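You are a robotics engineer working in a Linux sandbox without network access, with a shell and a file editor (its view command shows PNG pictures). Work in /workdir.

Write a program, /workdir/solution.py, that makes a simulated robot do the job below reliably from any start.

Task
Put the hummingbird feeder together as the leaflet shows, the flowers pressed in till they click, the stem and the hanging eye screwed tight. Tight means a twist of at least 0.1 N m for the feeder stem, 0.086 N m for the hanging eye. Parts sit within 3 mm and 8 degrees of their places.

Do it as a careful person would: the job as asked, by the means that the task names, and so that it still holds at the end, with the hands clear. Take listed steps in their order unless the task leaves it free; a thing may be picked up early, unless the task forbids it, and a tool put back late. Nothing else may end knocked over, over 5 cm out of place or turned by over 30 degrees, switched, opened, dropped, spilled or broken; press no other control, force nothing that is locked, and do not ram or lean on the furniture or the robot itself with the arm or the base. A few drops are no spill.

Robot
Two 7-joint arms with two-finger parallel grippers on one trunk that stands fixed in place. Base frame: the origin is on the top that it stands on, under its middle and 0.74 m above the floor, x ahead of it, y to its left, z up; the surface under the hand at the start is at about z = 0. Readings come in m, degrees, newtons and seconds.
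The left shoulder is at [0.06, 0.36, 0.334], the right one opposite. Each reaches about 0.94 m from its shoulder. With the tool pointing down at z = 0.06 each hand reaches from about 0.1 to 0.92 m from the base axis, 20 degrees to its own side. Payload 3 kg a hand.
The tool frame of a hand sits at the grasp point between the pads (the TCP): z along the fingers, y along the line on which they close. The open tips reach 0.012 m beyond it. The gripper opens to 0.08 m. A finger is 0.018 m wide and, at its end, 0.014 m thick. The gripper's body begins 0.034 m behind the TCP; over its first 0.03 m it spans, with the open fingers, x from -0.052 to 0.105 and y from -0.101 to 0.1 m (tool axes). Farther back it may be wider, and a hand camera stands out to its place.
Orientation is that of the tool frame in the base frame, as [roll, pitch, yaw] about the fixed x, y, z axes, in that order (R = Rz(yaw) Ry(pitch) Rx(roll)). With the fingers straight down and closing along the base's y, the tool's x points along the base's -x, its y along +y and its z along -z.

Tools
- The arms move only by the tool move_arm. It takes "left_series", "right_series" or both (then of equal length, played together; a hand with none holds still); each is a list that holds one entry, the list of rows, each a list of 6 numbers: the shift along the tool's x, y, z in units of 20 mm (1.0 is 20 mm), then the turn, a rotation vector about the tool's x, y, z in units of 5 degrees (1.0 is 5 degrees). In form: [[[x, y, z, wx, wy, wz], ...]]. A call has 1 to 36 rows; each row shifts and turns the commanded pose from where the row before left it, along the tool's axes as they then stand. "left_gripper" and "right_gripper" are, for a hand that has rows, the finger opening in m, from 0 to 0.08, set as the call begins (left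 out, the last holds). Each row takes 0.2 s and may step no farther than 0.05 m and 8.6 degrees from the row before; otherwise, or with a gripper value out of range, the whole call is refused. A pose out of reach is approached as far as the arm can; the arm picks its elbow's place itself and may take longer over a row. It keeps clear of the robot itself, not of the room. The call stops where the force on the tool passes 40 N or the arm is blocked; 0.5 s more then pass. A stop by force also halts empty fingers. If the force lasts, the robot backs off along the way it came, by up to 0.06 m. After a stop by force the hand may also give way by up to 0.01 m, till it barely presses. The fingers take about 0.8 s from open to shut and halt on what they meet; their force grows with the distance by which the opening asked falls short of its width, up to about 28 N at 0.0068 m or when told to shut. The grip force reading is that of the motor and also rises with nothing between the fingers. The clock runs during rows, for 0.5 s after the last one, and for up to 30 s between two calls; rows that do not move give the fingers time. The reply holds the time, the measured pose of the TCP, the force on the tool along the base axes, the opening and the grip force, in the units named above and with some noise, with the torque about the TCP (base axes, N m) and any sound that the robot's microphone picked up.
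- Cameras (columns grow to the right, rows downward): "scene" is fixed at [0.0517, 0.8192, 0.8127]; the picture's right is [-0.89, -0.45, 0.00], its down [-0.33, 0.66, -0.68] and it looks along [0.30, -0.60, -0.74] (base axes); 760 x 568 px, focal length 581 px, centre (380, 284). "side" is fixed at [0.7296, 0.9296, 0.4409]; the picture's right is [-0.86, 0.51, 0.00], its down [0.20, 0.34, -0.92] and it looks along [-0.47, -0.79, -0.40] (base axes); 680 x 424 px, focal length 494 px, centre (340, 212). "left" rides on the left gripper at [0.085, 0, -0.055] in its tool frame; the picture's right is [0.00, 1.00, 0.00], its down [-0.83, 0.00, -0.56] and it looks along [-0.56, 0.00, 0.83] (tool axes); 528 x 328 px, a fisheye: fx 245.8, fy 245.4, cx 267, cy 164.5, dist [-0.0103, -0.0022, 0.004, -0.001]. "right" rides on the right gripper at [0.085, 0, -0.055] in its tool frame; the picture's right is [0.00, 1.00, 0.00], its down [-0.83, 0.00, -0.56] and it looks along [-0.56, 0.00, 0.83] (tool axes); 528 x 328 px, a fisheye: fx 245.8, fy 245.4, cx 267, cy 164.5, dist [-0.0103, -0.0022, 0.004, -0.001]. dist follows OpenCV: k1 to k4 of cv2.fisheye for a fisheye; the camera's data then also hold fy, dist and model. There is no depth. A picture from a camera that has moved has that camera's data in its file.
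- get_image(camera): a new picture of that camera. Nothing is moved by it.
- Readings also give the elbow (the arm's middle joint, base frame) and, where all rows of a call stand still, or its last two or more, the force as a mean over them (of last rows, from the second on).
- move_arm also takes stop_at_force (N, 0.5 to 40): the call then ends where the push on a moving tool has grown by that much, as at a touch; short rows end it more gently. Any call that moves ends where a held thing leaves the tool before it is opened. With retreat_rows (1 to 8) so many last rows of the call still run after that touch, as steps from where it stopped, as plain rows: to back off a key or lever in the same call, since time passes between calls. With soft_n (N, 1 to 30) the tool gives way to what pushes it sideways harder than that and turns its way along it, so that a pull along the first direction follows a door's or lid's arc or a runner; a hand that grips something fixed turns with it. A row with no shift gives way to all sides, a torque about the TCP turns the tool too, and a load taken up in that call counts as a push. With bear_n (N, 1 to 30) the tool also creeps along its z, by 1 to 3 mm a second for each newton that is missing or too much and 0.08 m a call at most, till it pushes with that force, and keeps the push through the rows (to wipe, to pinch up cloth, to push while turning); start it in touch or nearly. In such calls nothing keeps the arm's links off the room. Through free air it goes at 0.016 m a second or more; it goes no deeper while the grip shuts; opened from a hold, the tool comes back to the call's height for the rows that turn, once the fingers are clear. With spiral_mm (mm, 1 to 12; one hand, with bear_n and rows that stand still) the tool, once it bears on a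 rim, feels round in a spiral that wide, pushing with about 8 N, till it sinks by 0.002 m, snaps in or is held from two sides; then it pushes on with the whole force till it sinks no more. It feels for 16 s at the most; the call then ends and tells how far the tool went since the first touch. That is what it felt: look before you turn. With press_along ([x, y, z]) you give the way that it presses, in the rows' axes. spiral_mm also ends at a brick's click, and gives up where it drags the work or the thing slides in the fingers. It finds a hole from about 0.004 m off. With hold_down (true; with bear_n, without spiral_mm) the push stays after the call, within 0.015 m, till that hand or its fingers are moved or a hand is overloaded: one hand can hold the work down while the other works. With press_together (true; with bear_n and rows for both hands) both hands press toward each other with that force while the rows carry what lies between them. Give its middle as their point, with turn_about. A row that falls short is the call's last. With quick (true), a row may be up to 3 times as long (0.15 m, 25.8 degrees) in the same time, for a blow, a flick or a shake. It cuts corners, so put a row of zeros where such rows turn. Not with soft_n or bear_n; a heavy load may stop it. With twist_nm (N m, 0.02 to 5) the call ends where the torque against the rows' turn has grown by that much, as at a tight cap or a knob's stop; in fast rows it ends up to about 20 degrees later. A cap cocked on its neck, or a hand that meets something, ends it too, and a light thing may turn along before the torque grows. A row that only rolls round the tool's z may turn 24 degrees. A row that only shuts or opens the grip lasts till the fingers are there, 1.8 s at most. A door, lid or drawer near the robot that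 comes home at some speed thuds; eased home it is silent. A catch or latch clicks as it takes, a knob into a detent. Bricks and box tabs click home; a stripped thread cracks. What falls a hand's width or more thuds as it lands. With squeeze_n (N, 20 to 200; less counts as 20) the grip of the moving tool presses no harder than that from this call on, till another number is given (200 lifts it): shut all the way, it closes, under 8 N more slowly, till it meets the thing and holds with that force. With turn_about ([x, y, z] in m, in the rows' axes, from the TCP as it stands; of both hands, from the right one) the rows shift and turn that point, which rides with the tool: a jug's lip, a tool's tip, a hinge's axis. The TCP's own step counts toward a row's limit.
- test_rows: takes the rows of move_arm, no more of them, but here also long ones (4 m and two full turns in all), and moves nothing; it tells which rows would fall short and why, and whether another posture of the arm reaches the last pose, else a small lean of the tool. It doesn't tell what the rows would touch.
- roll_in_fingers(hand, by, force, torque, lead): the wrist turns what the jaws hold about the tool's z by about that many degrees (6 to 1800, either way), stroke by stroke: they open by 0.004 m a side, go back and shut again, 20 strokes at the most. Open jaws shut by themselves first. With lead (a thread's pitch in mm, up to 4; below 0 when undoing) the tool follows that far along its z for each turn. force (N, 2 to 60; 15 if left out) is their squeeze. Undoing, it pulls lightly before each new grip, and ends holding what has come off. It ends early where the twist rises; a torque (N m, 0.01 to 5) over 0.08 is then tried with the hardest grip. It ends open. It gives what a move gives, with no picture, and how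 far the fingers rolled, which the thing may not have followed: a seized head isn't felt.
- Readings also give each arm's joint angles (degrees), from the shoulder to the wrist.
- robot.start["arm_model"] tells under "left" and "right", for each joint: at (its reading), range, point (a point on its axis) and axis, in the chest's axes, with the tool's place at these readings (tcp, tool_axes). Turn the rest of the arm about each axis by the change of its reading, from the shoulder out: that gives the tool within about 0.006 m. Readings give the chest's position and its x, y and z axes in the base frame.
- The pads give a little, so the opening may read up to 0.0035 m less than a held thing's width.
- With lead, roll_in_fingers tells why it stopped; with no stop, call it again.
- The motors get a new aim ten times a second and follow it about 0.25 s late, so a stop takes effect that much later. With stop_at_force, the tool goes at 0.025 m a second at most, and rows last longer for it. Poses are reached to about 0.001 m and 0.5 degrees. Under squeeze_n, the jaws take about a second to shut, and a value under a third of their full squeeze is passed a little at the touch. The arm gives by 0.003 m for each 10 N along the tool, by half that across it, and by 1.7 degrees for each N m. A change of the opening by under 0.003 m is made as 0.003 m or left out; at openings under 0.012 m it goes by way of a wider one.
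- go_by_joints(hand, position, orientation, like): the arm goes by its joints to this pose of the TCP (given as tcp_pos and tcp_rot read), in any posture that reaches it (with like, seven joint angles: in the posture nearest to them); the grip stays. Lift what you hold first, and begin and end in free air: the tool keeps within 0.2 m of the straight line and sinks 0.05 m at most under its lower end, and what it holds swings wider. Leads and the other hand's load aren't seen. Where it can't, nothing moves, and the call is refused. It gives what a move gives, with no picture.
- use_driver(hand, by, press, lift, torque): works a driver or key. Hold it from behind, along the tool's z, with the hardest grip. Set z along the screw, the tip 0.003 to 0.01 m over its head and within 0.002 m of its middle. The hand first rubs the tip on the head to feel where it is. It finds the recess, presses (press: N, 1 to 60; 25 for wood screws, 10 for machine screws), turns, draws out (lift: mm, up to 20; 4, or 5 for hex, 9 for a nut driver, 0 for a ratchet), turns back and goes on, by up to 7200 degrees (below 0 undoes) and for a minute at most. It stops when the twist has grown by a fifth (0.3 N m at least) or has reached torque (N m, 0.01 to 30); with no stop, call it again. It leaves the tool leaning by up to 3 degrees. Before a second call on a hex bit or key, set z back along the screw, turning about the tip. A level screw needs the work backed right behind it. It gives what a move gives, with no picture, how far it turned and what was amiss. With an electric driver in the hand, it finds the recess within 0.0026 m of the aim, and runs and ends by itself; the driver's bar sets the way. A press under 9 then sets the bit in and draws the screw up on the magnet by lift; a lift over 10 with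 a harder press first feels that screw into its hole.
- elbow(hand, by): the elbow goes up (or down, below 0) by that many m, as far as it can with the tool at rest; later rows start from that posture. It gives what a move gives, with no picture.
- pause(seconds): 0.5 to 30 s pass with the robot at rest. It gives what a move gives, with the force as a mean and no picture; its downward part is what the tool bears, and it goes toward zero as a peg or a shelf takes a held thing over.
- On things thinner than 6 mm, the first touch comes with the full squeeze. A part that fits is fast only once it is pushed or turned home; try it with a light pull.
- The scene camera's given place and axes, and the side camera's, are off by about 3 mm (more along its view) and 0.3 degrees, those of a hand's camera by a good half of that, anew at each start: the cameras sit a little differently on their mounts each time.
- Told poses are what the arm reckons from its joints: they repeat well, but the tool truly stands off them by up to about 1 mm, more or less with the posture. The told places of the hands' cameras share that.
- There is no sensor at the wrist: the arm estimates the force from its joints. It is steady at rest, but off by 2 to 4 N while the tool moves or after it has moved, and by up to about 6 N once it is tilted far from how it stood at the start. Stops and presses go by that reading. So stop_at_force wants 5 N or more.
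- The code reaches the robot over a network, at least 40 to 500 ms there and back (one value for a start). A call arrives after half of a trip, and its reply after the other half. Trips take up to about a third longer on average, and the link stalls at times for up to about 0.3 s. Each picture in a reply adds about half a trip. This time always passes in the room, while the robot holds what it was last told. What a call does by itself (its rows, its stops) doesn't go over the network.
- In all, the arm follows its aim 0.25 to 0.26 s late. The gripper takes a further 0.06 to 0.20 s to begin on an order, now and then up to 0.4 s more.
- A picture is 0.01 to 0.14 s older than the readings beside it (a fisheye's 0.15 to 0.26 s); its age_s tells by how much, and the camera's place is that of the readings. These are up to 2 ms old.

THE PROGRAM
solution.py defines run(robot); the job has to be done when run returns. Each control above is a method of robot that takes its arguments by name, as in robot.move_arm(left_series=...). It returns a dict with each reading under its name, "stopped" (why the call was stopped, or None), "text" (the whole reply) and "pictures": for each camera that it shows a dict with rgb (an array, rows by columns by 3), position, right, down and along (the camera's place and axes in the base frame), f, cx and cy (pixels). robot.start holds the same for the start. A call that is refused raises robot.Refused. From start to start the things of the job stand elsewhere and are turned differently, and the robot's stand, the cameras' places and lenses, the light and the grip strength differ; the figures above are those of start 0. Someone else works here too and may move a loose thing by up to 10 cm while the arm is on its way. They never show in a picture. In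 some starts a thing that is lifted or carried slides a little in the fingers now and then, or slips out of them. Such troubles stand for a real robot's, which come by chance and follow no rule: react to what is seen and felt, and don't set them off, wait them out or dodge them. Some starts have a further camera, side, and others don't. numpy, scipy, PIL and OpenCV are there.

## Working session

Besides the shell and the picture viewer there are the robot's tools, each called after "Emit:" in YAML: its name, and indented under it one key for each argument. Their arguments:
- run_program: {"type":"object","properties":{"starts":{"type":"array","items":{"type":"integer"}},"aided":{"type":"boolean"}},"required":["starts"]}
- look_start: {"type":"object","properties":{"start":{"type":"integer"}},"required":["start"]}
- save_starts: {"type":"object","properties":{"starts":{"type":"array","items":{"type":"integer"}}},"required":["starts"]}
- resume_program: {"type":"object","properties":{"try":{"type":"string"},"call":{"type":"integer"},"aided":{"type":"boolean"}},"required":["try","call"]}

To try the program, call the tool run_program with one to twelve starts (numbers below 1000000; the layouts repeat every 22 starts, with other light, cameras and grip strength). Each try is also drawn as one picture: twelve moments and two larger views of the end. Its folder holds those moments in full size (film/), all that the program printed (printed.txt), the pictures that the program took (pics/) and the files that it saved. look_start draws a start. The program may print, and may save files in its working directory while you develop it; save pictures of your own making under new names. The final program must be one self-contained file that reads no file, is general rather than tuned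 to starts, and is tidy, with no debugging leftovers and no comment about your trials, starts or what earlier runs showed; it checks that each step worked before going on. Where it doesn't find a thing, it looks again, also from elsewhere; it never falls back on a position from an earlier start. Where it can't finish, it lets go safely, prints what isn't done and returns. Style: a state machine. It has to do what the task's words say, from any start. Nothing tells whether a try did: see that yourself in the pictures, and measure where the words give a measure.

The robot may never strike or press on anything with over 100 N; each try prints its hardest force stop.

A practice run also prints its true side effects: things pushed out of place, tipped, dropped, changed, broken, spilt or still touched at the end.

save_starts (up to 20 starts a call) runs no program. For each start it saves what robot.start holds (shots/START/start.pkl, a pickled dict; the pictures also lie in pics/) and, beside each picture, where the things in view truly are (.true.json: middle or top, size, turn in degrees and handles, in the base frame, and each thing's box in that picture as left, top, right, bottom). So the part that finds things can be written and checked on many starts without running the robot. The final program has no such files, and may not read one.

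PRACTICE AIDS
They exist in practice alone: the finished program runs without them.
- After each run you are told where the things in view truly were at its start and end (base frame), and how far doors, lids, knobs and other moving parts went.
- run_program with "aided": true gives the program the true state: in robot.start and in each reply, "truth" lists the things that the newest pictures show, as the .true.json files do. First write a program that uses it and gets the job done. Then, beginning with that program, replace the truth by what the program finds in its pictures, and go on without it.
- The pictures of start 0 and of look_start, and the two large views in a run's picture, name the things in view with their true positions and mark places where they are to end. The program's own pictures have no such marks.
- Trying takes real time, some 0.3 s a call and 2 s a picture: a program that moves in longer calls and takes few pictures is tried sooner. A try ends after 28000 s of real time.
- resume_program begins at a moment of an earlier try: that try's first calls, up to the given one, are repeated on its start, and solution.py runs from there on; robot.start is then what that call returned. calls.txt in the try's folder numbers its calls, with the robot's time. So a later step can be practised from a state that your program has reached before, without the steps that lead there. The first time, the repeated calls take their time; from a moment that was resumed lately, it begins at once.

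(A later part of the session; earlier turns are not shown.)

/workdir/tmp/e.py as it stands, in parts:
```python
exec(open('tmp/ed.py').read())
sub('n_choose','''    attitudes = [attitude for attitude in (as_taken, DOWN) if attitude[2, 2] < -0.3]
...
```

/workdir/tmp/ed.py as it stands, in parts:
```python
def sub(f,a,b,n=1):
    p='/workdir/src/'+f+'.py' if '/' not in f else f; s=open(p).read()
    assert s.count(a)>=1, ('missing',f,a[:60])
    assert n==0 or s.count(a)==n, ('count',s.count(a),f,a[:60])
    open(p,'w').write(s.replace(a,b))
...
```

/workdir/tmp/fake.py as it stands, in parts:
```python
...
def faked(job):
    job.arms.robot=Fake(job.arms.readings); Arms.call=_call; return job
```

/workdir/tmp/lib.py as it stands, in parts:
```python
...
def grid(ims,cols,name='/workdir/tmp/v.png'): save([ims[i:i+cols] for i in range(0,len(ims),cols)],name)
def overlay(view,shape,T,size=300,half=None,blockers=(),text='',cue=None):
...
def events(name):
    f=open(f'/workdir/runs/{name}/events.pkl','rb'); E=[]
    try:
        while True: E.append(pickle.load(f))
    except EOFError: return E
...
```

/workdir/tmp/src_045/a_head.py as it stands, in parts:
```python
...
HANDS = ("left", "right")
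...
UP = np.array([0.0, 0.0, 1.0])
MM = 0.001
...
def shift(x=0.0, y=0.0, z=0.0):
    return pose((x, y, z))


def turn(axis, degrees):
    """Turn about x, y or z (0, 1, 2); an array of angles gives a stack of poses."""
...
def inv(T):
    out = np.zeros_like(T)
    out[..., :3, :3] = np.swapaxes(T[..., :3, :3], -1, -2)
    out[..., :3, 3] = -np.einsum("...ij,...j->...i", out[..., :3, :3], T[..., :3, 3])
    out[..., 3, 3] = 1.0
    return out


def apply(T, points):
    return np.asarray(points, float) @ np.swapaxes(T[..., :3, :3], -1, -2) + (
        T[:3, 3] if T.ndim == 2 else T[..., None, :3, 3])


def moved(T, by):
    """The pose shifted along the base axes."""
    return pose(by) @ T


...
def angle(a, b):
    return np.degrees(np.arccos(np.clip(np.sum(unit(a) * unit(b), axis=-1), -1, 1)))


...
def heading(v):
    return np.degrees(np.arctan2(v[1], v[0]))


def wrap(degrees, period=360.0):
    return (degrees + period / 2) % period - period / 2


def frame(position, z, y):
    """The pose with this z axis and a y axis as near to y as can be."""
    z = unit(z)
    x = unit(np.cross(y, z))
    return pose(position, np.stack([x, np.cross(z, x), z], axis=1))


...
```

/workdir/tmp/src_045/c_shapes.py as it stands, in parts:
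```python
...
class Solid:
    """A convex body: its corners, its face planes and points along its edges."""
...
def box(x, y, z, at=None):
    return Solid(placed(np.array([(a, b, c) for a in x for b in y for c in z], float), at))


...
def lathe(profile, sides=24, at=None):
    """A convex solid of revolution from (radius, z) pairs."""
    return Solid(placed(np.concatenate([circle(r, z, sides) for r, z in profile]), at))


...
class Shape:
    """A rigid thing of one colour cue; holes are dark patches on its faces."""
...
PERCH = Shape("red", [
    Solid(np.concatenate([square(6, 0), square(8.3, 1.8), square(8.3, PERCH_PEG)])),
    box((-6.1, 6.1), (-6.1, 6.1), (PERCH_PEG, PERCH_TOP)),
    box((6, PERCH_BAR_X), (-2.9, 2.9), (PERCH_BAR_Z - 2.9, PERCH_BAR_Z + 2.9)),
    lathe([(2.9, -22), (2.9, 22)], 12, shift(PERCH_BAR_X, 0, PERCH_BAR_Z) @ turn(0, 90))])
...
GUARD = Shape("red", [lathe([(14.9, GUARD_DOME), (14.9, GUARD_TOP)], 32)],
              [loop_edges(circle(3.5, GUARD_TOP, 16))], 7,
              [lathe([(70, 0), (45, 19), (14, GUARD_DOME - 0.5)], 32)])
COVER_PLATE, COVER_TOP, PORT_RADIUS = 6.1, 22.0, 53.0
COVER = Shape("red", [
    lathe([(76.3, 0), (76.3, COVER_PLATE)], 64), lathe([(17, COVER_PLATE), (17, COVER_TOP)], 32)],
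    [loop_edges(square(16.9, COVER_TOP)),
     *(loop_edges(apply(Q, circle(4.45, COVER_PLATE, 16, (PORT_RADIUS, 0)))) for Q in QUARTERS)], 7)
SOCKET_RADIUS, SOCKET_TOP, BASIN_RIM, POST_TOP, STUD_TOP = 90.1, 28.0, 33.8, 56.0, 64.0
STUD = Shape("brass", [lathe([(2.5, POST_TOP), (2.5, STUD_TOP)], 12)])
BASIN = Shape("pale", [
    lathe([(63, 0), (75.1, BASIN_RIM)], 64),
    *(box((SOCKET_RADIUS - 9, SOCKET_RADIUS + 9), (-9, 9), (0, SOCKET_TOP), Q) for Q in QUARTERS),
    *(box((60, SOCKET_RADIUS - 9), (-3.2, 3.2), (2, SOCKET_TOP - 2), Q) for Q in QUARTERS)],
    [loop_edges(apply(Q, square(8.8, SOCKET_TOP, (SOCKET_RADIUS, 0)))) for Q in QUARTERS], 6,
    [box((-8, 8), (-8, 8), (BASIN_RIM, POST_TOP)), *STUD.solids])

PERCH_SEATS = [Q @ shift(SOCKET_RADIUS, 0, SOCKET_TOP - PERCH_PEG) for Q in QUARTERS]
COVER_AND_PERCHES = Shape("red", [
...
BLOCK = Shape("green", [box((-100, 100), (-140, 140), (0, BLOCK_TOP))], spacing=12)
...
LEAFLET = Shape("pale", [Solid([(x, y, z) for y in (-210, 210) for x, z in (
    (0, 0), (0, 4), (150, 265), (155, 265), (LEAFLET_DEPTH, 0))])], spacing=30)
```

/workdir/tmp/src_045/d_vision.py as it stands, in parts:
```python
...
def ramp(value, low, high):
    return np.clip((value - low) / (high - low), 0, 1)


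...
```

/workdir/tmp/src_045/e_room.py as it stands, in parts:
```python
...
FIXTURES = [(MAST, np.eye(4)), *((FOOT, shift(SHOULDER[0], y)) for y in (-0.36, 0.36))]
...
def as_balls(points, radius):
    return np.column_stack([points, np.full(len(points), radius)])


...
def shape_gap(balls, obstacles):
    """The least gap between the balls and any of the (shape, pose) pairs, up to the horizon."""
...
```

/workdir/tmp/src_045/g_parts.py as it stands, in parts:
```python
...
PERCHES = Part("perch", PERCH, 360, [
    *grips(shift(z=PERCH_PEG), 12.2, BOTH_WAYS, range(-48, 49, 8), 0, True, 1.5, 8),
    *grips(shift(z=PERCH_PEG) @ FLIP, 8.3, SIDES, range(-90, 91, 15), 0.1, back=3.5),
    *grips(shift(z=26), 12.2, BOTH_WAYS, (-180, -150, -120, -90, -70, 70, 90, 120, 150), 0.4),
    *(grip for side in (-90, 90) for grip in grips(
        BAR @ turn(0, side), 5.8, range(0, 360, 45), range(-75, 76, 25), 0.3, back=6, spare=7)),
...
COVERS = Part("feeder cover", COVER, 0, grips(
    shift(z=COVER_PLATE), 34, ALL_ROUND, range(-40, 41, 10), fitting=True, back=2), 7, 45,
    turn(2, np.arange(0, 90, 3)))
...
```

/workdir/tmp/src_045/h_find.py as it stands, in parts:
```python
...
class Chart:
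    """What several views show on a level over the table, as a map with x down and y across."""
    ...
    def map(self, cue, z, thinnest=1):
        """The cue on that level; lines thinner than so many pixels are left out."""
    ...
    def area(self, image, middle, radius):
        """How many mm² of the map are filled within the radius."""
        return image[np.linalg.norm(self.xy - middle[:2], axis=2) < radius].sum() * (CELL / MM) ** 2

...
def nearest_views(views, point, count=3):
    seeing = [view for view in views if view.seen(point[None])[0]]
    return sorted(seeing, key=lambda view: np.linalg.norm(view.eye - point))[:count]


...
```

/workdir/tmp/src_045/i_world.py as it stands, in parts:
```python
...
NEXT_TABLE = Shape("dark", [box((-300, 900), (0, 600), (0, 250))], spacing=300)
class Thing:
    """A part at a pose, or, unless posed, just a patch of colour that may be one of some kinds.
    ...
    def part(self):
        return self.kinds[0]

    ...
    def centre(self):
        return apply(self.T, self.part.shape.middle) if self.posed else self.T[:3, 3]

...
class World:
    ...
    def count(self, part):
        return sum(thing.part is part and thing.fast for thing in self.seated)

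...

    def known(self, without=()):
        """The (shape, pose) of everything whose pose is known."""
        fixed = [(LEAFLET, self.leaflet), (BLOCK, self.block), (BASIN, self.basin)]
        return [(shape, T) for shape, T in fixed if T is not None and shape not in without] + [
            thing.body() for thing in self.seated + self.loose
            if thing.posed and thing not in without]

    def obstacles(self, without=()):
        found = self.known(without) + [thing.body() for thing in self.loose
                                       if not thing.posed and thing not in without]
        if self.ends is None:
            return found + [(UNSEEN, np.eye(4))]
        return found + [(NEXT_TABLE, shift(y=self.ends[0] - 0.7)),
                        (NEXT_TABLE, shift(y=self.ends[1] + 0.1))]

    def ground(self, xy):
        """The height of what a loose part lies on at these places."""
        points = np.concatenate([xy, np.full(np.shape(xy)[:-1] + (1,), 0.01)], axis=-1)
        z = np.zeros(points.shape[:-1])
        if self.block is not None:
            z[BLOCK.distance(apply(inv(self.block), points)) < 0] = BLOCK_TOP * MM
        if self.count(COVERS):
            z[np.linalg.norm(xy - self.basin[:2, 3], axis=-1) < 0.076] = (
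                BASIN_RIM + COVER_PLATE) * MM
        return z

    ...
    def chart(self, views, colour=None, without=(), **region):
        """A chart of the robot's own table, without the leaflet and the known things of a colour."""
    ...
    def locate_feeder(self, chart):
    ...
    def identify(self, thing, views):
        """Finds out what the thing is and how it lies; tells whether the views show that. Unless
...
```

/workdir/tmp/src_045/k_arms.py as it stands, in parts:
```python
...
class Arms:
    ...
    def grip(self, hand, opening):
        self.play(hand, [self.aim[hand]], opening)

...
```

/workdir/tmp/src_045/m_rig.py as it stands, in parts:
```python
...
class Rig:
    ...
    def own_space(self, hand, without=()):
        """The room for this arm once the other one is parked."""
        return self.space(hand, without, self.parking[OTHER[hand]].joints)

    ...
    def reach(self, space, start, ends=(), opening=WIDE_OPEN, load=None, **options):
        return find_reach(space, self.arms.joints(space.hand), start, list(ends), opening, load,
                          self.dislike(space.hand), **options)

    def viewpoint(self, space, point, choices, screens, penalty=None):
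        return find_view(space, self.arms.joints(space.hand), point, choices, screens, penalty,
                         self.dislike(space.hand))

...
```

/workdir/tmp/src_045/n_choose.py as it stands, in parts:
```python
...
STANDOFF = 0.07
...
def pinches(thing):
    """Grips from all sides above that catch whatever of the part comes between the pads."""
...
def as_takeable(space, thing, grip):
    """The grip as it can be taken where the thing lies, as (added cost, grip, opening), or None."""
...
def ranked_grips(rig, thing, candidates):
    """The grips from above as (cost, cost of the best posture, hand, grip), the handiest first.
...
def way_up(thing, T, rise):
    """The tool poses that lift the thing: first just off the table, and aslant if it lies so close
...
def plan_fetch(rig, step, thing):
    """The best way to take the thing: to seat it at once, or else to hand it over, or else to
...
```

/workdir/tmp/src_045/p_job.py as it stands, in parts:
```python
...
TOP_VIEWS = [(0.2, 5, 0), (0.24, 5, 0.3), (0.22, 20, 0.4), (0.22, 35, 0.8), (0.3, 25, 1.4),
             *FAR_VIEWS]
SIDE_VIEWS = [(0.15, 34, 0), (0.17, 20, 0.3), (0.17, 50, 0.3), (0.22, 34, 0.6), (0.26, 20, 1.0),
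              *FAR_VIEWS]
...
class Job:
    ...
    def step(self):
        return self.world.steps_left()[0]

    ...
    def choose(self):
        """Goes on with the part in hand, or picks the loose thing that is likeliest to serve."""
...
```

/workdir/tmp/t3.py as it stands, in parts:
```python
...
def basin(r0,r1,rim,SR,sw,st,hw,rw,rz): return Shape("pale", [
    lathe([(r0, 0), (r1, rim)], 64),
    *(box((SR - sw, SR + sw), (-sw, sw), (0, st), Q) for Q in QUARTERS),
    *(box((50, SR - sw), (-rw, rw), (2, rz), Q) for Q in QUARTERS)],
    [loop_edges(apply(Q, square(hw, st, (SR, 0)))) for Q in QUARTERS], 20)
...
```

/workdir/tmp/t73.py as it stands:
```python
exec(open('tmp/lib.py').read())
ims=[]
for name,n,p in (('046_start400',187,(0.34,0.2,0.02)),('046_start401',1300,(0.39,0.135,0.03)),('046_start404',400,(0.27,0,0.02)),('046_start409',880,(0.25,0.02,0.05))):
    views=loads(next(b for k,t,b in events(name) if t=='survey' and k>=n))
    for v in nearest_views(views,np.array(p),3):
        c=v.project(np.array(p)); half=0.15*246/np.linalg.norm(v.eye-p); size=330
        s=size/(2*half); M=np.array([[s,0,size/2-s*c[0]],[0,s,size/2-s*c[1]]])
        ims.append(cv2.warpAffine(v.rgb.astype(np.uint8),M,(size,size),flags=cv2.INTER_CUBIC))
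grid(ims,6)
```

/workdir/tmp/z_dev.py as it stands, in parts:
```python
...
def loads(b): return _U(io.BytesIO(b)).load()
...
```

```bash
cd /workdir; export OMP_NUM_THREADS=1 OPENBLAS_NUM_THREADS=1; cp -r src tmp/src_047; python tmp/t73.py; for n in 400 401 402 403 404 409; do echo == $n; grep -E "DROP|LANDED" runs/046_start$n/log.txt | cut -c1-200; done
```

```text
== 400
[155 268s] DROP perch [0.35 0.17 0.27] tilt 17
[159 274s] LANDED [([0.339, 0.098, 0.028], 2), ([0.376, -0.284, 0.009], 36), ([0.323, 0.199, 0.018], 90), ([0.444, 0.2, 0.028], 3)]
== 401
[364 566s] DROP feeder cover [0.26 0.22 0.12] tilt 1
[368 570s] LANDED [([0.265, 0.23, 0.03], 15)]
[505 785s] DROP feeding flower [0.33 0.03 0.08] tilt 0
[509 790s] LANDED [([0.199, -0.212, 0.012], 0), ([0.316, -0.385, 0.012], 0), ([0.484, -0.203, 0.012], 0), ([0.349, -0.015, 0.013], 124)]
[1103 1651s] DROP rain guard [0.48 0.28 0.11] tilt 2
[1107 1656s] LANDED [([0.484, 0.278, 0.024], 0)]
[1223 1831s] DROP bead [0.43 0.16 0.24] tilt 4
[1227 1836s] LANDED [([0.424, 0.164, 0.012], 57)]
== 402
[221 403s] DROP feeder cover [0.49 0.36 0.1 ] tilt 2
[225 408s] LANDED [([0.499, 0.363, 0.02], 7)]
[415 778s] DROP feeding flower [ 0.22 -0.03  0.07] tilt 2
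[419 784s] LANDED [([0.177, -0.191, 0.012], 0), ([0.342, 0.149, 0.044], 0), ([0.19, -0.033, 0.012], 180), ([0.209, -0.118, 0.012], 35)]
[795 1449s] DROP rain guard [0.29 0.14 0.27] tilt 0
[799 1455s] LANDED [([0.293, 0.143, 0.126], 0)]
== 403
[42 78s] DROP perch [0.47 0.14 0.08] tilt 31
[46 83s] LANDED [([0.153, 0.049, 0.009], 36), ([0.404, 0.032, 0.014], 157), ([0.205, -0.298, 0.009], 36), ([0.153, -0.094, 0.009], 36)]
== 404
[84 136s] DROP perch [ 0.18 -0.1   0.08] tilt 32
[88 141s] LANDED [([0.1, -0.053, 0.014], 90), ([0.392, -0.054, 0.028], 2), ([0.023, -0.139, 0.009], 36), ([0.503, -0.378, 0.009], 36)]
[389 628s] DROP feeder cover [0.26 0.03 0.12] tilt 4
[393 632s] LANDED [([0.233, 0.05, 0.038], 21)]
== 409
[589 1076s] DROP feeding flower [ 0.48 -0.1   0.3 ] tilt 121
[593 1082s] LANDED [([0.203, 0.002, 0.044], 0), ([0.227, 0.105, 0.044], 0), ([0.267, 0.042, 0.044], 0), ([0.46, -0.121, 0.012], 180)]
[867 1558s] DROP rain guard [0.3  0.09 0.26] tilt 4
[871 1563s] LANDED [([0.29, -0.013, 0.051], 25)]
```

View /workdir/tmp/v.png

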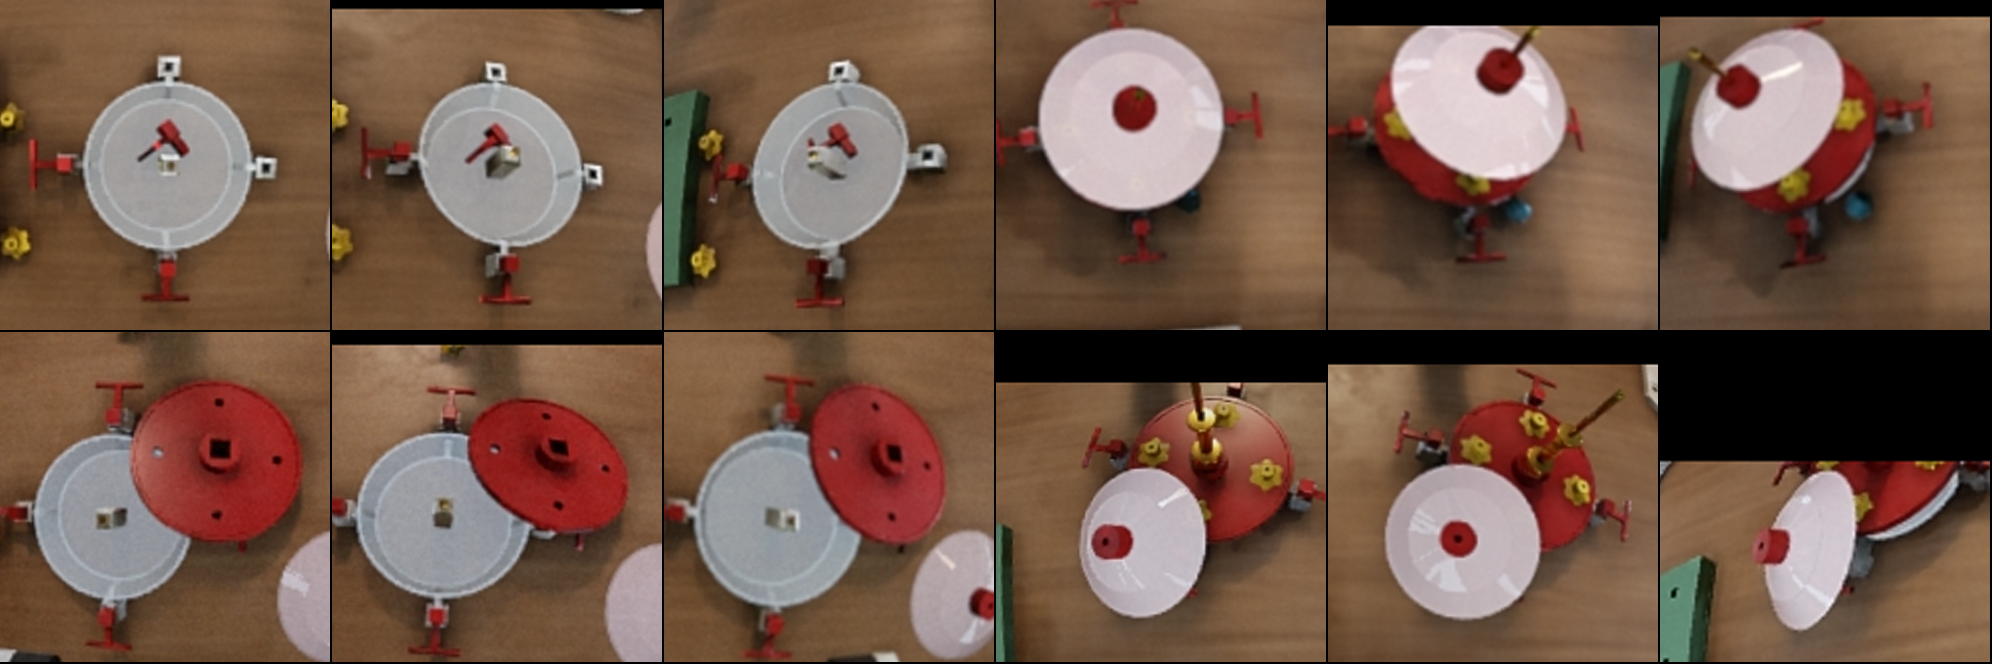

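```bash
cd /workdir; export OMP_NUM_THREADS=1 OPENBLAS_NUM_THREADS=1; cat tmp/ed.py; python - <<'E'
exec(open('tmp/ed.py').read())
sub('c_shapes','''PERCH_SEATS = [''','''BASIN_FLOOR = 4.0
WALL_PIECE = np.concatenate([
    apply(turn(2, a), [(60, 0, BASIN_FLOOR), (63, 0, 0), (72.5, 0, BASIN_RIM), (75.5, 0, BASIN_RIM)])
    for a in (-7.5, 7.5)])
HOLLOW_BASIN = Shape("pale", [
    *(Solid(apply(turn(2, a), WALL_PIECE)) for a in range(0, 360, 15)), *BASIN.solids[1:],
    lathe([(63, 0), (63, BASIN_FLOOR)]), box((-8, 8), (-8, 8), (0, POST_TOP)), *STUD.solids],
    spacing=30)

PERCH_SEATS = [''')
sub('i_world','''        """The (shape, pose) of everything whose pose is known."""
        fixed = [(LEAFLET, self.leaflet), (BLOCK, self.block), (BASIN, self.basin)]
''','''        """The (shape, pose) of everything whose pose is known. The basin counts as solid unless
        what is left out lies in it."""
        hollow = any(thing in without and thing.small and self.in_basin(thing.centre[:2])
                     for thing in self.loose)
        fixed = [(LEAFLET, self.leaflet), (BLOCK, self.block),
                 (HOLLOW_BASIN if hollow else BASIN, self.basin)]
''')
sub('i_world','''    def known(self, without=()):''','''    def over_basin(self, xy):
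        return np.linalg.norm(xy - self.basin[:2, 3], axis=-1) < 0.076

    def known(self, without=()):''')
sub('i_world','''        hollow = any(thing in without and thing.small and self.in_basin(thing.centre[:2])
                     for thing in self.loose)
''','''        hollow = not self.count(COVERS) and any(
            thing in without and thing.small and self.over_basin(thing.centre[:2])
            for thing in self.loose)
''')
sub('i_world','''        if self.count(COVERS):
            z[np.linalg.norm(xy - self.basin[:2, 3], axis=-1) < 0.076] = (
                BASIN_RIM + COVER_PLATE) * MM
''','''        z[self.over_basin(xy)] = (BASIN_RIM + COVER_PLATE if self.count(COVERS) else BASIN_FLOOR) * MM
''')
E
cat > tmp/t80.py <<'E'
exec(open('tmp/lib.py').read())
for name,n in (('046_start400',187),('046_start403',398),('046_start403',410)):
    E=events(name)
    k,t,b=next(e for e in E if e[0]>=n and e[1]=='state choose')
    job=faked(loads(b)); w=job.world
    print(name,k,w.basin[:3,3],[(t.part.name,t.centre.round(3),t.posed) for t in w.loose if PERCHES in t.kinds], w.count(PERCHES))
    c=time.time(); print(job.choose(), job.thing and job.thing.centre)
    views=loads([b for kk,t,b in E if t=='survey' and kk<=k][-1])
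    th=job.thing
    for ch in (TOP_VIEWS,SIDE_VIEWS):
        for h in HANDS:
            r=job.rig.viewpoint(job.rig.own_space(h),th.centre,ch,w.known([th])); print('  view',h,r and round(r.cost,2),round(time.time()-c,1))
    print(w.identify(th,nearest_views(views,th.centre)),th.centre,angle(th.T[:3,2],UP))
    c=time.time(); p=plan_fetch(job.rig,job.step,th); print('  plan',p and (p.hand,round(p.cost,2),p.onward.__name__,angle((th.T@p.grip.T)[:3,2],-UP)),round(time.time()-c,1))
E
python tmp/t80.py
```

```text
def sub(f,a,b,n=1):
    p='/workdir/src/'+f+'.py' if '/' not in f else f; s=open(p).read()
    assert s.count(a)>=1, ('missing',f,a[:60])
    assert n==0 or s.count(a)==n, ('count',s.count(a),f,a[:60])
    open(p,'w').write(s.replace(a,b))
def span(f,a,b,new):
    p='/workdir/src/'+f+'.py' if '/' not in f else f; s=open(p).read()
    i=s.index(a); j=s.index(b,i+1) if b else len(s)
    open(p,'w').write(s[:i]+new+s[j:])
046_start400 187 [0.34 0.2  0.  ] [('perch', array([ 0.38, -0.29,  0.01]), False), ('perch', array([0.31, 0.2 , 0.01]), False)] 2
State.INSPECT [0.31 0.2  0.01]
  view left 0.33 0.2
  view right 0.18 0.2
  view left 1.26 0.8
  view right 0.7 1.2
True [0.31 0.21 0.  ] 92.98716315606787
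  plan None 9.7
046_start403 398 [0.32 0.15 0.  ] [('perch', array([0.3 , 0.12, 0.01]), False)] 3
State.REVIEW [0.32 0.25 0.03]
  view left 0.36 0.1
  view right 0.21 0.1
  view left 1.31 0.7
  view right 0.95 1.2
True [0.32 0.25 0.03] 3.4220855397898533
  plan ('right', np.float64(2.05), 'plan_seat', np.float64(17.346802924555778)) 0.8
046_start403 410 [0.32 0.15 0.  ] [('perch', array([0.3 , 0.12, 0.01]), False)] 3
State.INSPECT [0.3  0.12 0.01]
  view left 0.18 0.2
  view right 0.32 0.3
  view left 0.85 0.9
  view right 0.48 1.1
True [0.3  0.13 0.01] 90.20010573987808
  plan ('right', np.float64(8.64), 'plan_meeting', np.float64(0.5261401535837973)) 2.1
```

```bash
cd /workdir; export OMP_NUM_THREADS=1 OPENBLAS_NUM_THREADS=1; cat > tmp/t81.py <<'E'
exec(open('tmp/lib.py').read())
np.set_printoptions(precision=3)
ims=[]
for name,n in (('046_start400',187),('046_start403',410)):
    E=events(name)
    k,t,b=next(e for e in E if e[0]>=n and e[1]=='state choose')
    job=faked(loads(b)); w=job.world
    job.choose()
    views=loads([b for kk,t,b in E if t=='survey' and kk<=k][-1])
    th=job.thing; V=nearest_views(views,th.centre); print(th.centre, w.basin[:3,3])
    print(w.identify(th,V),th.centre,angle(th.T[:3,2],UP), apply(th.T,PERCH.corners)[:,2].min())
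    ims+=[overlay(v,PERCH,th.T,300,half=30,blockers=w.known([th])) for v in V]
grid(ims,3)
E
python tmp/t81.py
```

```text
[0.312 0.205 0.012] [0.34  0.202 0.   ]
True [0.314 0.207 0.002] 92.98716315606787 -0.02290994223060373
[0.297 0.12  0.012] [0.325 0.155 0.   ]
True [0.298 0.126 0.013] 90.20010573987808 0.00036901270009326824
```

View /workdir/tmp/v.png

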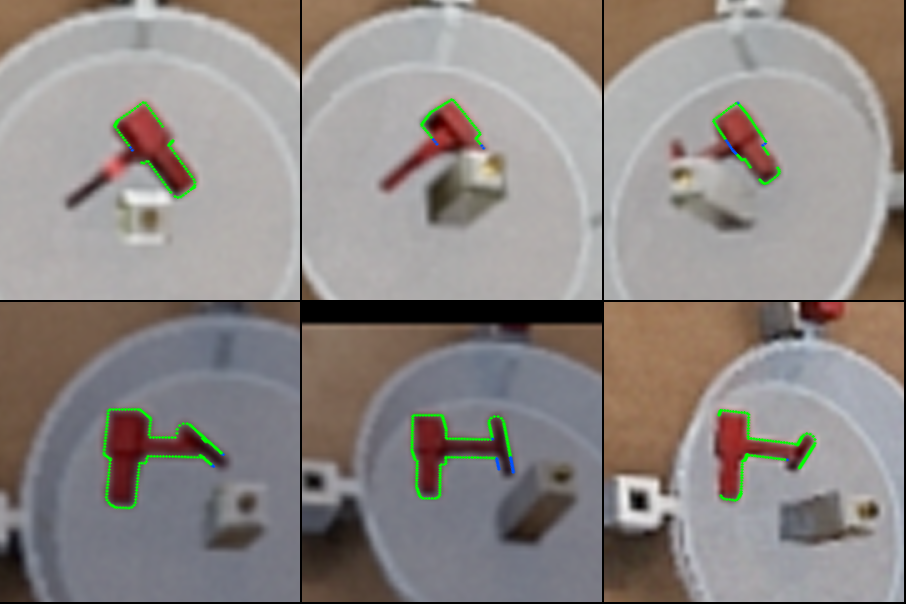

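```bash
cd /workdir; export OMP_NUM_THREADS=1 OPENBLAS_NUM_THREADS=1; python - <<'E'
exec(open('tmp/ed.py').read())
sub('c_shapes','''    lathe([(63, 0), (63, BASIN_FLOOR)]), box((-8, 8), (-8, 8), (0, POST_TOP)), *STUD.solids],
    spacing=30)
''','''    box((-8, 8), (-8, 8), (0, POST_TOP)), *STUD.solids], spacing=30)
BASIN_BOTTOM = Shape("pale", [lathe([(63, 0), (63, BASIN_FLOOR)])], spacing=30)
''')
sub('i_world','''        return found + [(NEXT_TABLE, shift(y=self.ends[0] - 0.7)),
                        (NEXT_TABLE, shift(y=self.ends[1] + 0.1))]
''','''        if any(shape is HOLLOW_BASIN for shape, _ in found):
            found.append((BASIN_BOTTOM, self.basin))
        return found + [(NEXT_TABLE, shift(y=self.ends[0] - 0.7)),
                        (NEXT_TABLE, shift(y=self.ends[1] + 0.1))]
''')
E
python tmp/t81.py; python tmp/t80.py
cat > tmp/t82.py <<'E'
# Monte Carlo: can a part that lies in or next to the feeder be taken?
exec(open('tmp/lib.py').read())
np.set_printoptions(precision=3)
def resting(shape):
    P=shape.corners; H=ConvexHull(P); com=np.average([s.middle for s in shape.solids],axis=0,weights=[s.volume for s in shape.solids])
    out=[]
    for eq in np.unique(H.equations.round(4),axis=0):
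        on=P[np.abs(P@eq[:3]+eq[3])<2e-5]
        if len(on)<3: continue
        F=frame(np.zeros(3),-eq[:3],np.array([0.3,0.5,0.81])); q=on@F[:3,:2]; c=com@F[:3,:2]
        try: h=ConvexHull(q)
        except Exception: continue
        m=-(h.equations[:,:2]@c+h.equations[:,2]).max()
        if m>0.0003: out.append((m,inv(F)))
    return out
def trial(job,part,rmin,rmax,rng,R):
    w=job.world
    while True:
        m,F=R[rng.choice(len(R),p=np.array([r[0] for r in R])/sum(r[0] for r in R))]
        a=rng.uniform(0,360); r=np.sqrt(rng.uniform(rmin**2,rmax**2))
        xy=w.basin[:2,3]+r*turn(2,a)[:2,0]
        T=turn(2,rng.uniform(0,360))@F; T=moved(T,np.append(xy-apply(T,part.shape.middle)[:2],float(w.ground(xy))-apply(T,part.shape.corners)[:,2].min()))
        th=Thing((part,),T); w.loose.append(th)
        if shape_gap(as_balls(apply(moved(T,UP*0.0005),part.shape.cloud),0),FIXTURES+w.obstacles([th]))>0: return th,r,wrap(a-heading(w.basin[:,0]),90)
        w.loose.remove(th)
if __name__=='__main__':
    name,n,part,rmin,rmax,N=sys.argv[1],int(sys.argv[2]),globals()[sys.argv[3]],float(sys.argv[4]),float(sys.argv[5]),int(sys.argv[6])
    k,t,b=next(e for e in events(name) if e[0]>=n and e[1]=='state choose')
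    job=faked(loads(b)); w=job.world; print(k,job.step.part.name,w.basin[:3,3])
    w.loose=[t for t in w.loose if np.linalg.norm(t.centre-w.basin[:3,3])>0.13]
    rng=np.random.default_rng(1); R=resting(part.shape); ok=0
    for i in range(N):
        th,r,a=trial(job,part,rmin,rmax,rng,R); c=time.time()
        p=plan_fetch(job.rig,job.step,th); ok+=bool(p)
        print('r %.0f a %.0f tilt %.0f'%(r*1000,a,angle(th.T[:3,2],UP)),p and (p.hand,round(float(p.cost),1),p.onward.__name__),'%.0fs'%(time.time()-c),flush=True)
        w.loose.remove(th)
    print(ok,'of',N)
E
python tmp/t82.py 046_start400 187 PERCHES 0 0.06 16
```

```text
[0.312 0.205 0.012] [0.34  0.202 0.   ]
True [0.319 0.199 0.014] 88.36026697109033 -0.003072504086554276
[0.297 0.12  0.012] [0.325 0.155 0.   ]
True [0.298 0.126 0.013] 89.93067391390582 -0.00017582889082235278
046_start400 187 [0.34 0.2  0.  ] [('perch', array([ 0.38, -0.29,  0.01]), False), ('perch', array([0.31, 0.2 , 0.01]), False)] 2
State.INSPECT [0.31 0.2  0.01]
  view left 0.33 0.2
  view right 0.18 0.2
  view left 1.26 0.8
  view right 0.7 1.2
True [0.32 0.2  0.01] 88.36026697109033
  plan ('right', np.float64(9.37), 'plan_laying', np.float64(26.613232860699647)) 10.8
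046_start403 398 [0.32 0.15 0.  ] [('perch', array([0.3 , 0.12, 0.01]), False)] 3
State.REVIEW [0.32 0.25 0.03]
  view left 0.36 0.1
  view right 0.21 0.1
  view left 1.31 0.7
  view right 0.95 1.2
True [0.32 0.25 0.03] 3.4220855397898533
  plan ('right', np.float64(2.05), 'plan_seat', np.float64(17.346802924555778)) 0.8
046_start403 410 [0.32 0.15 0.  ] [('perch', array([0.3 , 0.12, 0.01]), False)] 3
State.INSPECT [0.3  0.12 0.01]
  view left 0.18 0.1
  view right 0.32 0.3
  view left 0.85 0.8
  view right 0.48 1.0
True [0.3  0.13 0.01] 89.93067391390582
  plan ('right', np.float64(8.68), 'plan_meeting', np.float64(0.8704151429030266)) 2.0
187 perch [0.34  0.202 0.   ]
r 27 a -34 tilt 90 ('right', 8.3, 'plan_laying') 13s
r 41 a 11 tilt 90 ('right', 8.3, 'plan_laying') 16s
r 26 a 19 tilt 90 ('left', 8.6, 'plan_meeting') 2s
r 28 a 12 tilt 158 ('right', 9.0, 'plan_laying') 6s
r 31 a 3 tilt 158 ('left', 8.1, 'plan_meeting') 4s
r 37 a -41 tilt 90 ('left', 8.6, 'plan_meeting') 3s
r 34 a 24 tilt 90 ('left', 9.0, 'plan_meeting') 6s
r 33 a 13 tilt 158 ('left', 8.1, 'plan_meeting') 2s
r 21 a -8 tilt 158 ('right', 9.1, 'plan_laying') 8s
r 16 a 1 tilt 158 ('right', 7.7, 'plan_laying') 2s
r 49 a -22 tilt 90 ('right', 8.0, 'plan_laying') 11s
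r 24 a -17 tilt 90 ('left', 8.7, 'plan_meeting') 2s
r 32 a -11 tilt 90 ('left', 8.5, 'plan_meeting') 2s
r 32 a 6 tilt 90 ('right', 8.2, 'plan_laying') 9s
r 24 a -23 tilt 158 ('left', 8.3, 'plan_meeting') 2s
r 28 a 30 tilt 90 ('left', 7.8, 'plan_meeting') 2s
16 of 16
```

```bash
cd /workdir; export OMP_NUM_THREADS=1 OPENBLAS_NUM_THREADS=1; grep -v "  fit" runs/044_start388/log.txt | grep -E "CHOOSE ->|INSPECT ->" | cut -c1-110 | head -70
```

```text
[25 32s] CHOOSE -> INSPECT  cpu 0
[34 53s] INSPECT -> FETCH ('perch', array([ 0.29, -0.3 ,  0.01]), 'tilt 35') cpu 3
[74 113s] INSPECT -> CHOOSE ('perch', array([ 0.55, -0.11,  0.03]), 'tilt 0') cpu 1
[74 113s] CHOOSE -> INSPECT  cpu 0
[83 128s] INSPECT -> FETCH ('perch', array([ 0.18, -0.06,  0.01]), 'tilt 35') cpu 1
[115 168s] CHOOSE -> INSPECT  cpu 0
[128 196s] INSPECT -> FETCH ('perch', array([ 0.11, -0.18,  0.01]), 'tilt 36') cpu 3
[160 237s] CHOOSE -> INSPECT  cpu 0
[169 253s] INSPECT -> FETCH ('perch', array([ 0.4 , -0.6 ,  0.01]), 'tilt 158') cpu 1
[218 321s] CHOOSE -> REVIEW  cpu 0
[231 342s] CHOOSE -> INSPECT  cpu 0
[237 351s] INSPECT -> FETCH ('feeder cover', array([0.17, 0.12, 0.01]), 'tilt 0') cpu 1
[266 387s] CHOOSE -> REVIEW  cpu 0
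[277 403s] CHOOSE -> INSPECT  cpu 0
[284 416s] INSPECT -> FETCH ('feeding flower', array([ 0.38, -0.25,  0.01]), 'tilt 0') cpu 1
[325 475s] CHOOSE -> INSPECT  cpu 0
[332 487s] INSPECT -> FETCH ('feeding flower', array([ 0.28, -0.18,  0.01]), 'tilt 0') cpu 2
[378 548s] INSPECT -> CHOOSE ('feeding flower', array([ 0.39, -0.11,  0.04]), 'tilt 0') cpu 1
[378 548s] CHOOSE -> INSPECT  cpu 0
[386 562s] INSPECT -> FETCH ('feeding flower', array([ 0.58, -0.54,  0.01]), 'tilt 121') cpu 2
[411 598s] INSPECT -> FETCH ('feeding flower', array([0.23, 0.07, 0.01]), 'tilt 118') cpu 1
[434 639s] INSPECT -> FETCH ('feeding flower', array([0.2 , 0.12, 0.01]), 'tilt 122') cpu 1
[487 729s] CHOOSE -> INSPECT  cpu 0
[496 745s] INSPECT -> CHOOSE ('hanging eye', array([0.19, 0.33, 0.01]), 'tilt 90') cpu 3
[496 745s] CHOOSE -> INSPECT  cpu 0
[505 761s] INSPECT -> FETCH ('feeding flower', array([ 0.23, -0.57,  0.01]), 'tilt 0') cpu 2
[542 814s] CHOOSE -> REVIEW  cpu 0
[556 836s] CHOOSE -> INSPECT  cpu 0
[563 846s] INSPECT -> FETCH ('feeder stem', array([ 0.53, -0.38,  0.05]), 'tilt 0') cpu 1
[715 1055s] CHOOSE -> REVIEW  cpu 0
[725 1070s] CHOOSE -> INSPECT  cpu 0
[731 1079s] INSPECT -> FETCH ('rain guard', array([0.54, 0.19, 0.04]), 'tilt 0') cpu 0
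[762 1122s] CHOOSE -> REVIEW  cpu 0
[774 1138s] CHOOSE -> INSPECT  cpu 0
[780 1146s] INSPECT -> FETCH ('bead', array([0.41, 0.06, 0.01]), 'tilt 0') cpu 2
[810 1184s] CHOOSE -> REVIEW  cpu 0
[821 1199s] CHOOSE -> INSPECT  cpu 0
[827 1208s] INSPECT -> FETCH ('ant moat', array([0.38, 0.15, 0.01]), 'tilt 0') cpu 1
[857 1243s] CHOOSE -> REVIEW  cpu 0
[868 1259s] CHOOSE -> INSPECT  cpu 0
[875 1270s] INSPECT -> FETCH ('hanging eye', array([0.19, 0.33, 0.01]), 'tilt 91') cpu 3
[901 1306s] INSPECT -> FETCH ('hanging eye', array([0.23, 0.04, 0.01]), 'tilt 112') cpu 2
[1079 1555s] CHOOSE -> REVIEW  cpu 0
[1088 1566s] CHOOSE -> FINISH  cpu 0
```

```bash
cd /workdir; export OMP_NUM_THREADS=1 OPENBLAS_NUM_THREADS=1; (timeout 550 python tmp/t82.py 044_start388 774 BEADS 0.07 0.13 16 > tmp/o1.txt; timeout 250 python tmp/t82.py 044_start388 821 MOATS 0.07 0.15 10 >> tmp/o1.txt) & (timeout 270 python tmp/t82.py 044_start388 160 PERCHES 0.07 0.12 12 > tmp/o2.txt; timeout 280 python tmp/t82.py 044_start388 496 FLOWERS 0.02 0.12 14 >> tmp/o2.txt); wait; cat tmp/o1.txt tmp/o2.txt
```

```text
774 bead [ 0.444 -0.111 -0.   ]
r 81 a -16 tilt 180 None 4s
r 122 a -25 tilt 130 ('right', 8.2, 'plan_laying') 2s
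r 118 a 12 tilt 180 None 3s
r 92 a 16 tilt 130 None 3s
r 86 a -33 tilt 73 None 3s
r 104 a 13 tilt 130 None 3s
r 111 a 12 tilt 130 None 3s
r 102 a 13 tilt 73 None 3s
r 110 a 39 tilt 73 None 3s
r 114 a 27 tilt 130 None 2s
r 85 a 21 tilt 130 None 3s
r 124 a 42 tilt 130 None 3s
r 112 a 5 tilt 73 None 2s
r 109 a -26 tilt 73 ('left', 10.8, 'plan_laying') 4s
r 122 a -27 tilt 130 None 2s
r 119 a 1 tilt 73 None 3s
2 of 16
821 ant moat [ 0.444 -0.112  0.   ]
r 140 a -26 tilt 0 ('left', 1.3, 'plan_seat') 2s
r 124 a 38 tilt 0 ('right', 4.5, 'plan_laying') 7s
r 130 a 26 tilt 0 ('right', 4.5, 'plan_laying') 10s
r 143 a 41 tilt 180 None 5s
r 124 a -27 tilt 180 ('right', 7.2, 'plan_meeting') 7s
r 136 a -0 tilt 0 ('right', 1.0, 'plan_seat') 2s
r 131 a 25 tilt 0 ('right', 1.1, 'plan_seat') 2s
r 108 a -41 tilt 0 ('left', 3.8, 'plan_seat') 3s
r 142 a -24 tilt 0 ('left', 1.1, 'plan_seat') 1s
r 120 a 34 tilt 180 ('right', 7.2, 'plan_meeting') 7s
9 of 10
160 perch [ 0.446 -0.106  0.   ]
r 113 a -25 tilt 158 ('left', 6.8, 'plan_meeting') 2s
r 103 a 39 tilt 158 ('left', 6.6, 'plan_meeting') 2s
r 107 a 27 tilt 90 ('left', 8.0, 'plan_meeting') 2s
r 115 a 42 tilt 158 ('left', 7.1, 'plan_meeting') 2s
r 102 a -25 tilt 158 ('left', 7.3, 'plan_meeting') 2s
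r 113 a -27 tilt 158 ('left', 7.8, 'plan_meeting') 2s
r 113 a 25 tilt 158 None 2s
r 107 a 26 tilt 158 ('left', 7.0, 'plan_meeting') 2s
r 92 a -40 tilt 90 ('left', 8.8, 'plan_meeting') 2s
r 115 a -22 tilt 158 ('right', 7.4, 'plan_meeting') 2s
r 100 a 35 tilt 158 ('left', 7.2, 'plan_meeting') 2s
r 106 a -26 tilt 158 ('left', 6.8, 'plan_meeting') 2s
11 of 12
496 feeding flower [ 0.445 -0.107  0.   ]
r 109 a -26 tilt 44 ('right', 1.5, 'plan_seat') 3s
r 105 a 12 tilt 180 None 12s
r 57 a -33 tilt 44 ('right', 1.2, 'plan_seat') 2s
r 93 a 39 tilt 180 ('left', 8.4, 'plan_meeting') 8s
r 100 a 27 tilt 44 ('left', 4.6, 'plan_laying') 15s
r 113 a 42 tilt 44 ('left', 1.2, 'plan_seat') 1s
r 58 a 14 tilt 44 ('left', 1.4, 'plan_seat') 2s
r 93 a -26 tilt 44 ('right', 6.6, 'plan_laying') 20s
r 109 a -27 tilt 44 ('left', 4.5, 'plan_laying') 5s
r 109 a 25 tilt 44 ('right', 5.7, 'plan_laying') 3s
r 100 a 26 tilt 0 ('right', 0.9, 'plan_seat') 2s
r 76 a -40 tilt 44 ('left', 1.1, 'plan_seat') 1s
r 112 a -23 tilt 44 ('right', 1.9, 'plan_seat') 4s
r 90 a 35 tilt 44 ('left', 1.4, 'plan_seat') 4s
13 of 14
```

```bash
cd /workdir; export OMP_NUM_THREADS=1 OPENBLAS_NUM_THREADS=1; cat > tmp/t83.py <<'E'
_src=open('tmp/t82.py').read().split("if __name__")[0]; exec(_src)
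name,n,part,rmin,rmax,N=sys.argv[1],int(sys.argv[2]),globals()[sys.argv[3]],float(sys.argv[4]),float(sys.argv[5]),int(sys.argv[6])
k,t,b=next(e for e in events(name) if e[0]>=n and e[1]=='state choose')
job=faked(loads(b)); w=job.world; rig=job.rig; print(k,job.step.part.name,w.basin[:3,3])
w.loose=[t for t in w.loose if np.linalg.norm(t.centre-w.basin[:3,3])>0.13]
rng=np.random.default_rng(1); R=resting(part.shape)
for i in range(N):
    th,r,a=trial(job,part,rmin,rmax,rng,R)
    sp={h:rig.own_space(h,[th]) for h in HANDS}
    P=pinches(th); G=ranked_grips(rig,th,part.grips+P); tk=[(h,g,as_takeable(sp[h],th,g)) for c,p,h,g in G]; tk=[x for x in tk if x[2]]
    re=sum(bool(rig.reach(sp[h],th.T@rm[1].T@shift(z=-STANDOFF),[th.T@rm[1].T,*way_up(th,th.T@rm[1].T,0.07)])) for h,g,rm in tk[:20])
    print('r %.0f a %.0f tilt %.0f'%(r*1000,a,angle(th.T[:3,2],UP)),th.centre.round(2),'pinches',len(P),'ranked',len(G),'takeable',len(tk),'reach',re,flush=True)
    w.loose.remove(th)
E
python tmp/t83.py 044_start388 774 BEADS 0.07 0.13 16
```

```text
774 bead [ 0.444 -0.111 -0.   ]
r 81 a -16 tilt 180 [ 0.52 -0.14  0.01] pinches 108 ranked 247 takeable 0 reach 0
r 122 a -25 tilt 130 [ 0.34 -0.05  0.01] pinches 168 ranked 250 takeable 8 reach 8
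r 118 a 12 tilt 180 [ 0.56 -0.09  0.01] pinches 94 ranked 233 takeable 0 reach 0
r 92 a 16 tilt 130 [ 0.47 -0.2   0.01] pinches 176 ranked 257 takeable 0 reach 0
r 86 a -33 tilt 73 [ 0.37 -0.06  0.01] pinches 186 ranked 300 takeable 0 reach 0
r 104 a 13 tilt 130 [ 0.42 -0.01  0.01] pinches 182 ranked 278 takeable 0 reach 0
r 111 a 12 tilt 130 [ 0.46 -0.22  0.01] pinches 176 ranked 252 takeable 0 reach 0
r 102 a 13 tilt 73 [ 0.34 -0.13  0.01] pinches 186 ranked 299 takeable 0 reach 0
r 110 a 39 tilt 73 [ 0.51 -0.2   0.01] pinches 180 ranked 276 takeable 0 reach 0
r 114 a 27 tilt 130 [ 0.49 -0.21  0.01] pinches 178 ranked 255 takeable 0 reach 0
r 85 a 21 tilt 130 [ 0.47 -0.19  0.01] pinches 183 ranked 269 takeable 0 reach 0
r 124 a 42 tilt 130 [ 0.52 -0.21  0.01] pinches 178 ranked 248 takeable 0 reach 0
r 112 a 5 tilt 73 [ 0.56 -0.11  0.01] pinches 178 ranked 276 takeable 0 reach 0
r 109 a -26 tilt 73 [ 0.35 -0.06  0.01] pinches 187 ranked 297 takeable 4 reach 4
r 122 a -27 tilt 130 [ 0.55 -0.17  0.01] pinches 175 ranked 245 takeable 0 reach 0
r 119 a 1 tilt 73 [0.45 0.01 0.01] pinches 180 ranked 288 takeable 0 reach 0
```

```bash
cd /workdir; export OMP_NUM_THREADS=1 OPENBLAS_NUM_THREADS=1; cat > tmp/t84.py <<'E'
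exec(open('tmp/lib.py').read())
name='046_start401'; E=events(name)
k,t,b=next(e for e in E if e[0]>=1227 and e[1]=='state survey'); job=faked(loads(b)); w=job.world
ims=[]
for kk,t,b in [e for e in E if e[1]=='survey' and e[0]>1227][:8]:
    views=loads(b); w.locate_feeder(w.chart(views)); p=np.array([0.424,0.164,0.012]); out=[]
    for extra in ([],[GUARD],[GUARD,COVER]):
        hid=[(s,T) for s,T in w.known() if s in (LEAFLET,BLOCK,*extra)]
        ch=Chart(views,hid,low=p[:2]-0.1,high=p[:2]+0.1); im=ch.map('green',0.012,3)
        out.append(round(float(ch.area(ramp(im,0.4,0.8),p,0.03))))
        ims.append(cv2.resize(np.dstack([im*255]*3).astype(np.uint8),(150,150),interpolation=0))
    print(kk,len(views),out)
grid(ims,12)
E
python tmp/t84.py
```

```text
1255 7 [194, 243, 340]
1290 7 [0, 208, 216]
1324 7 [175, 277, 321]
1358 7 [54, 484, 483]
1391 7 [289, 356, 433]
1426 7 [0, 224, 237]
1460 7 [165, 201, 291]
1494 7 [53, 465, 428]
```

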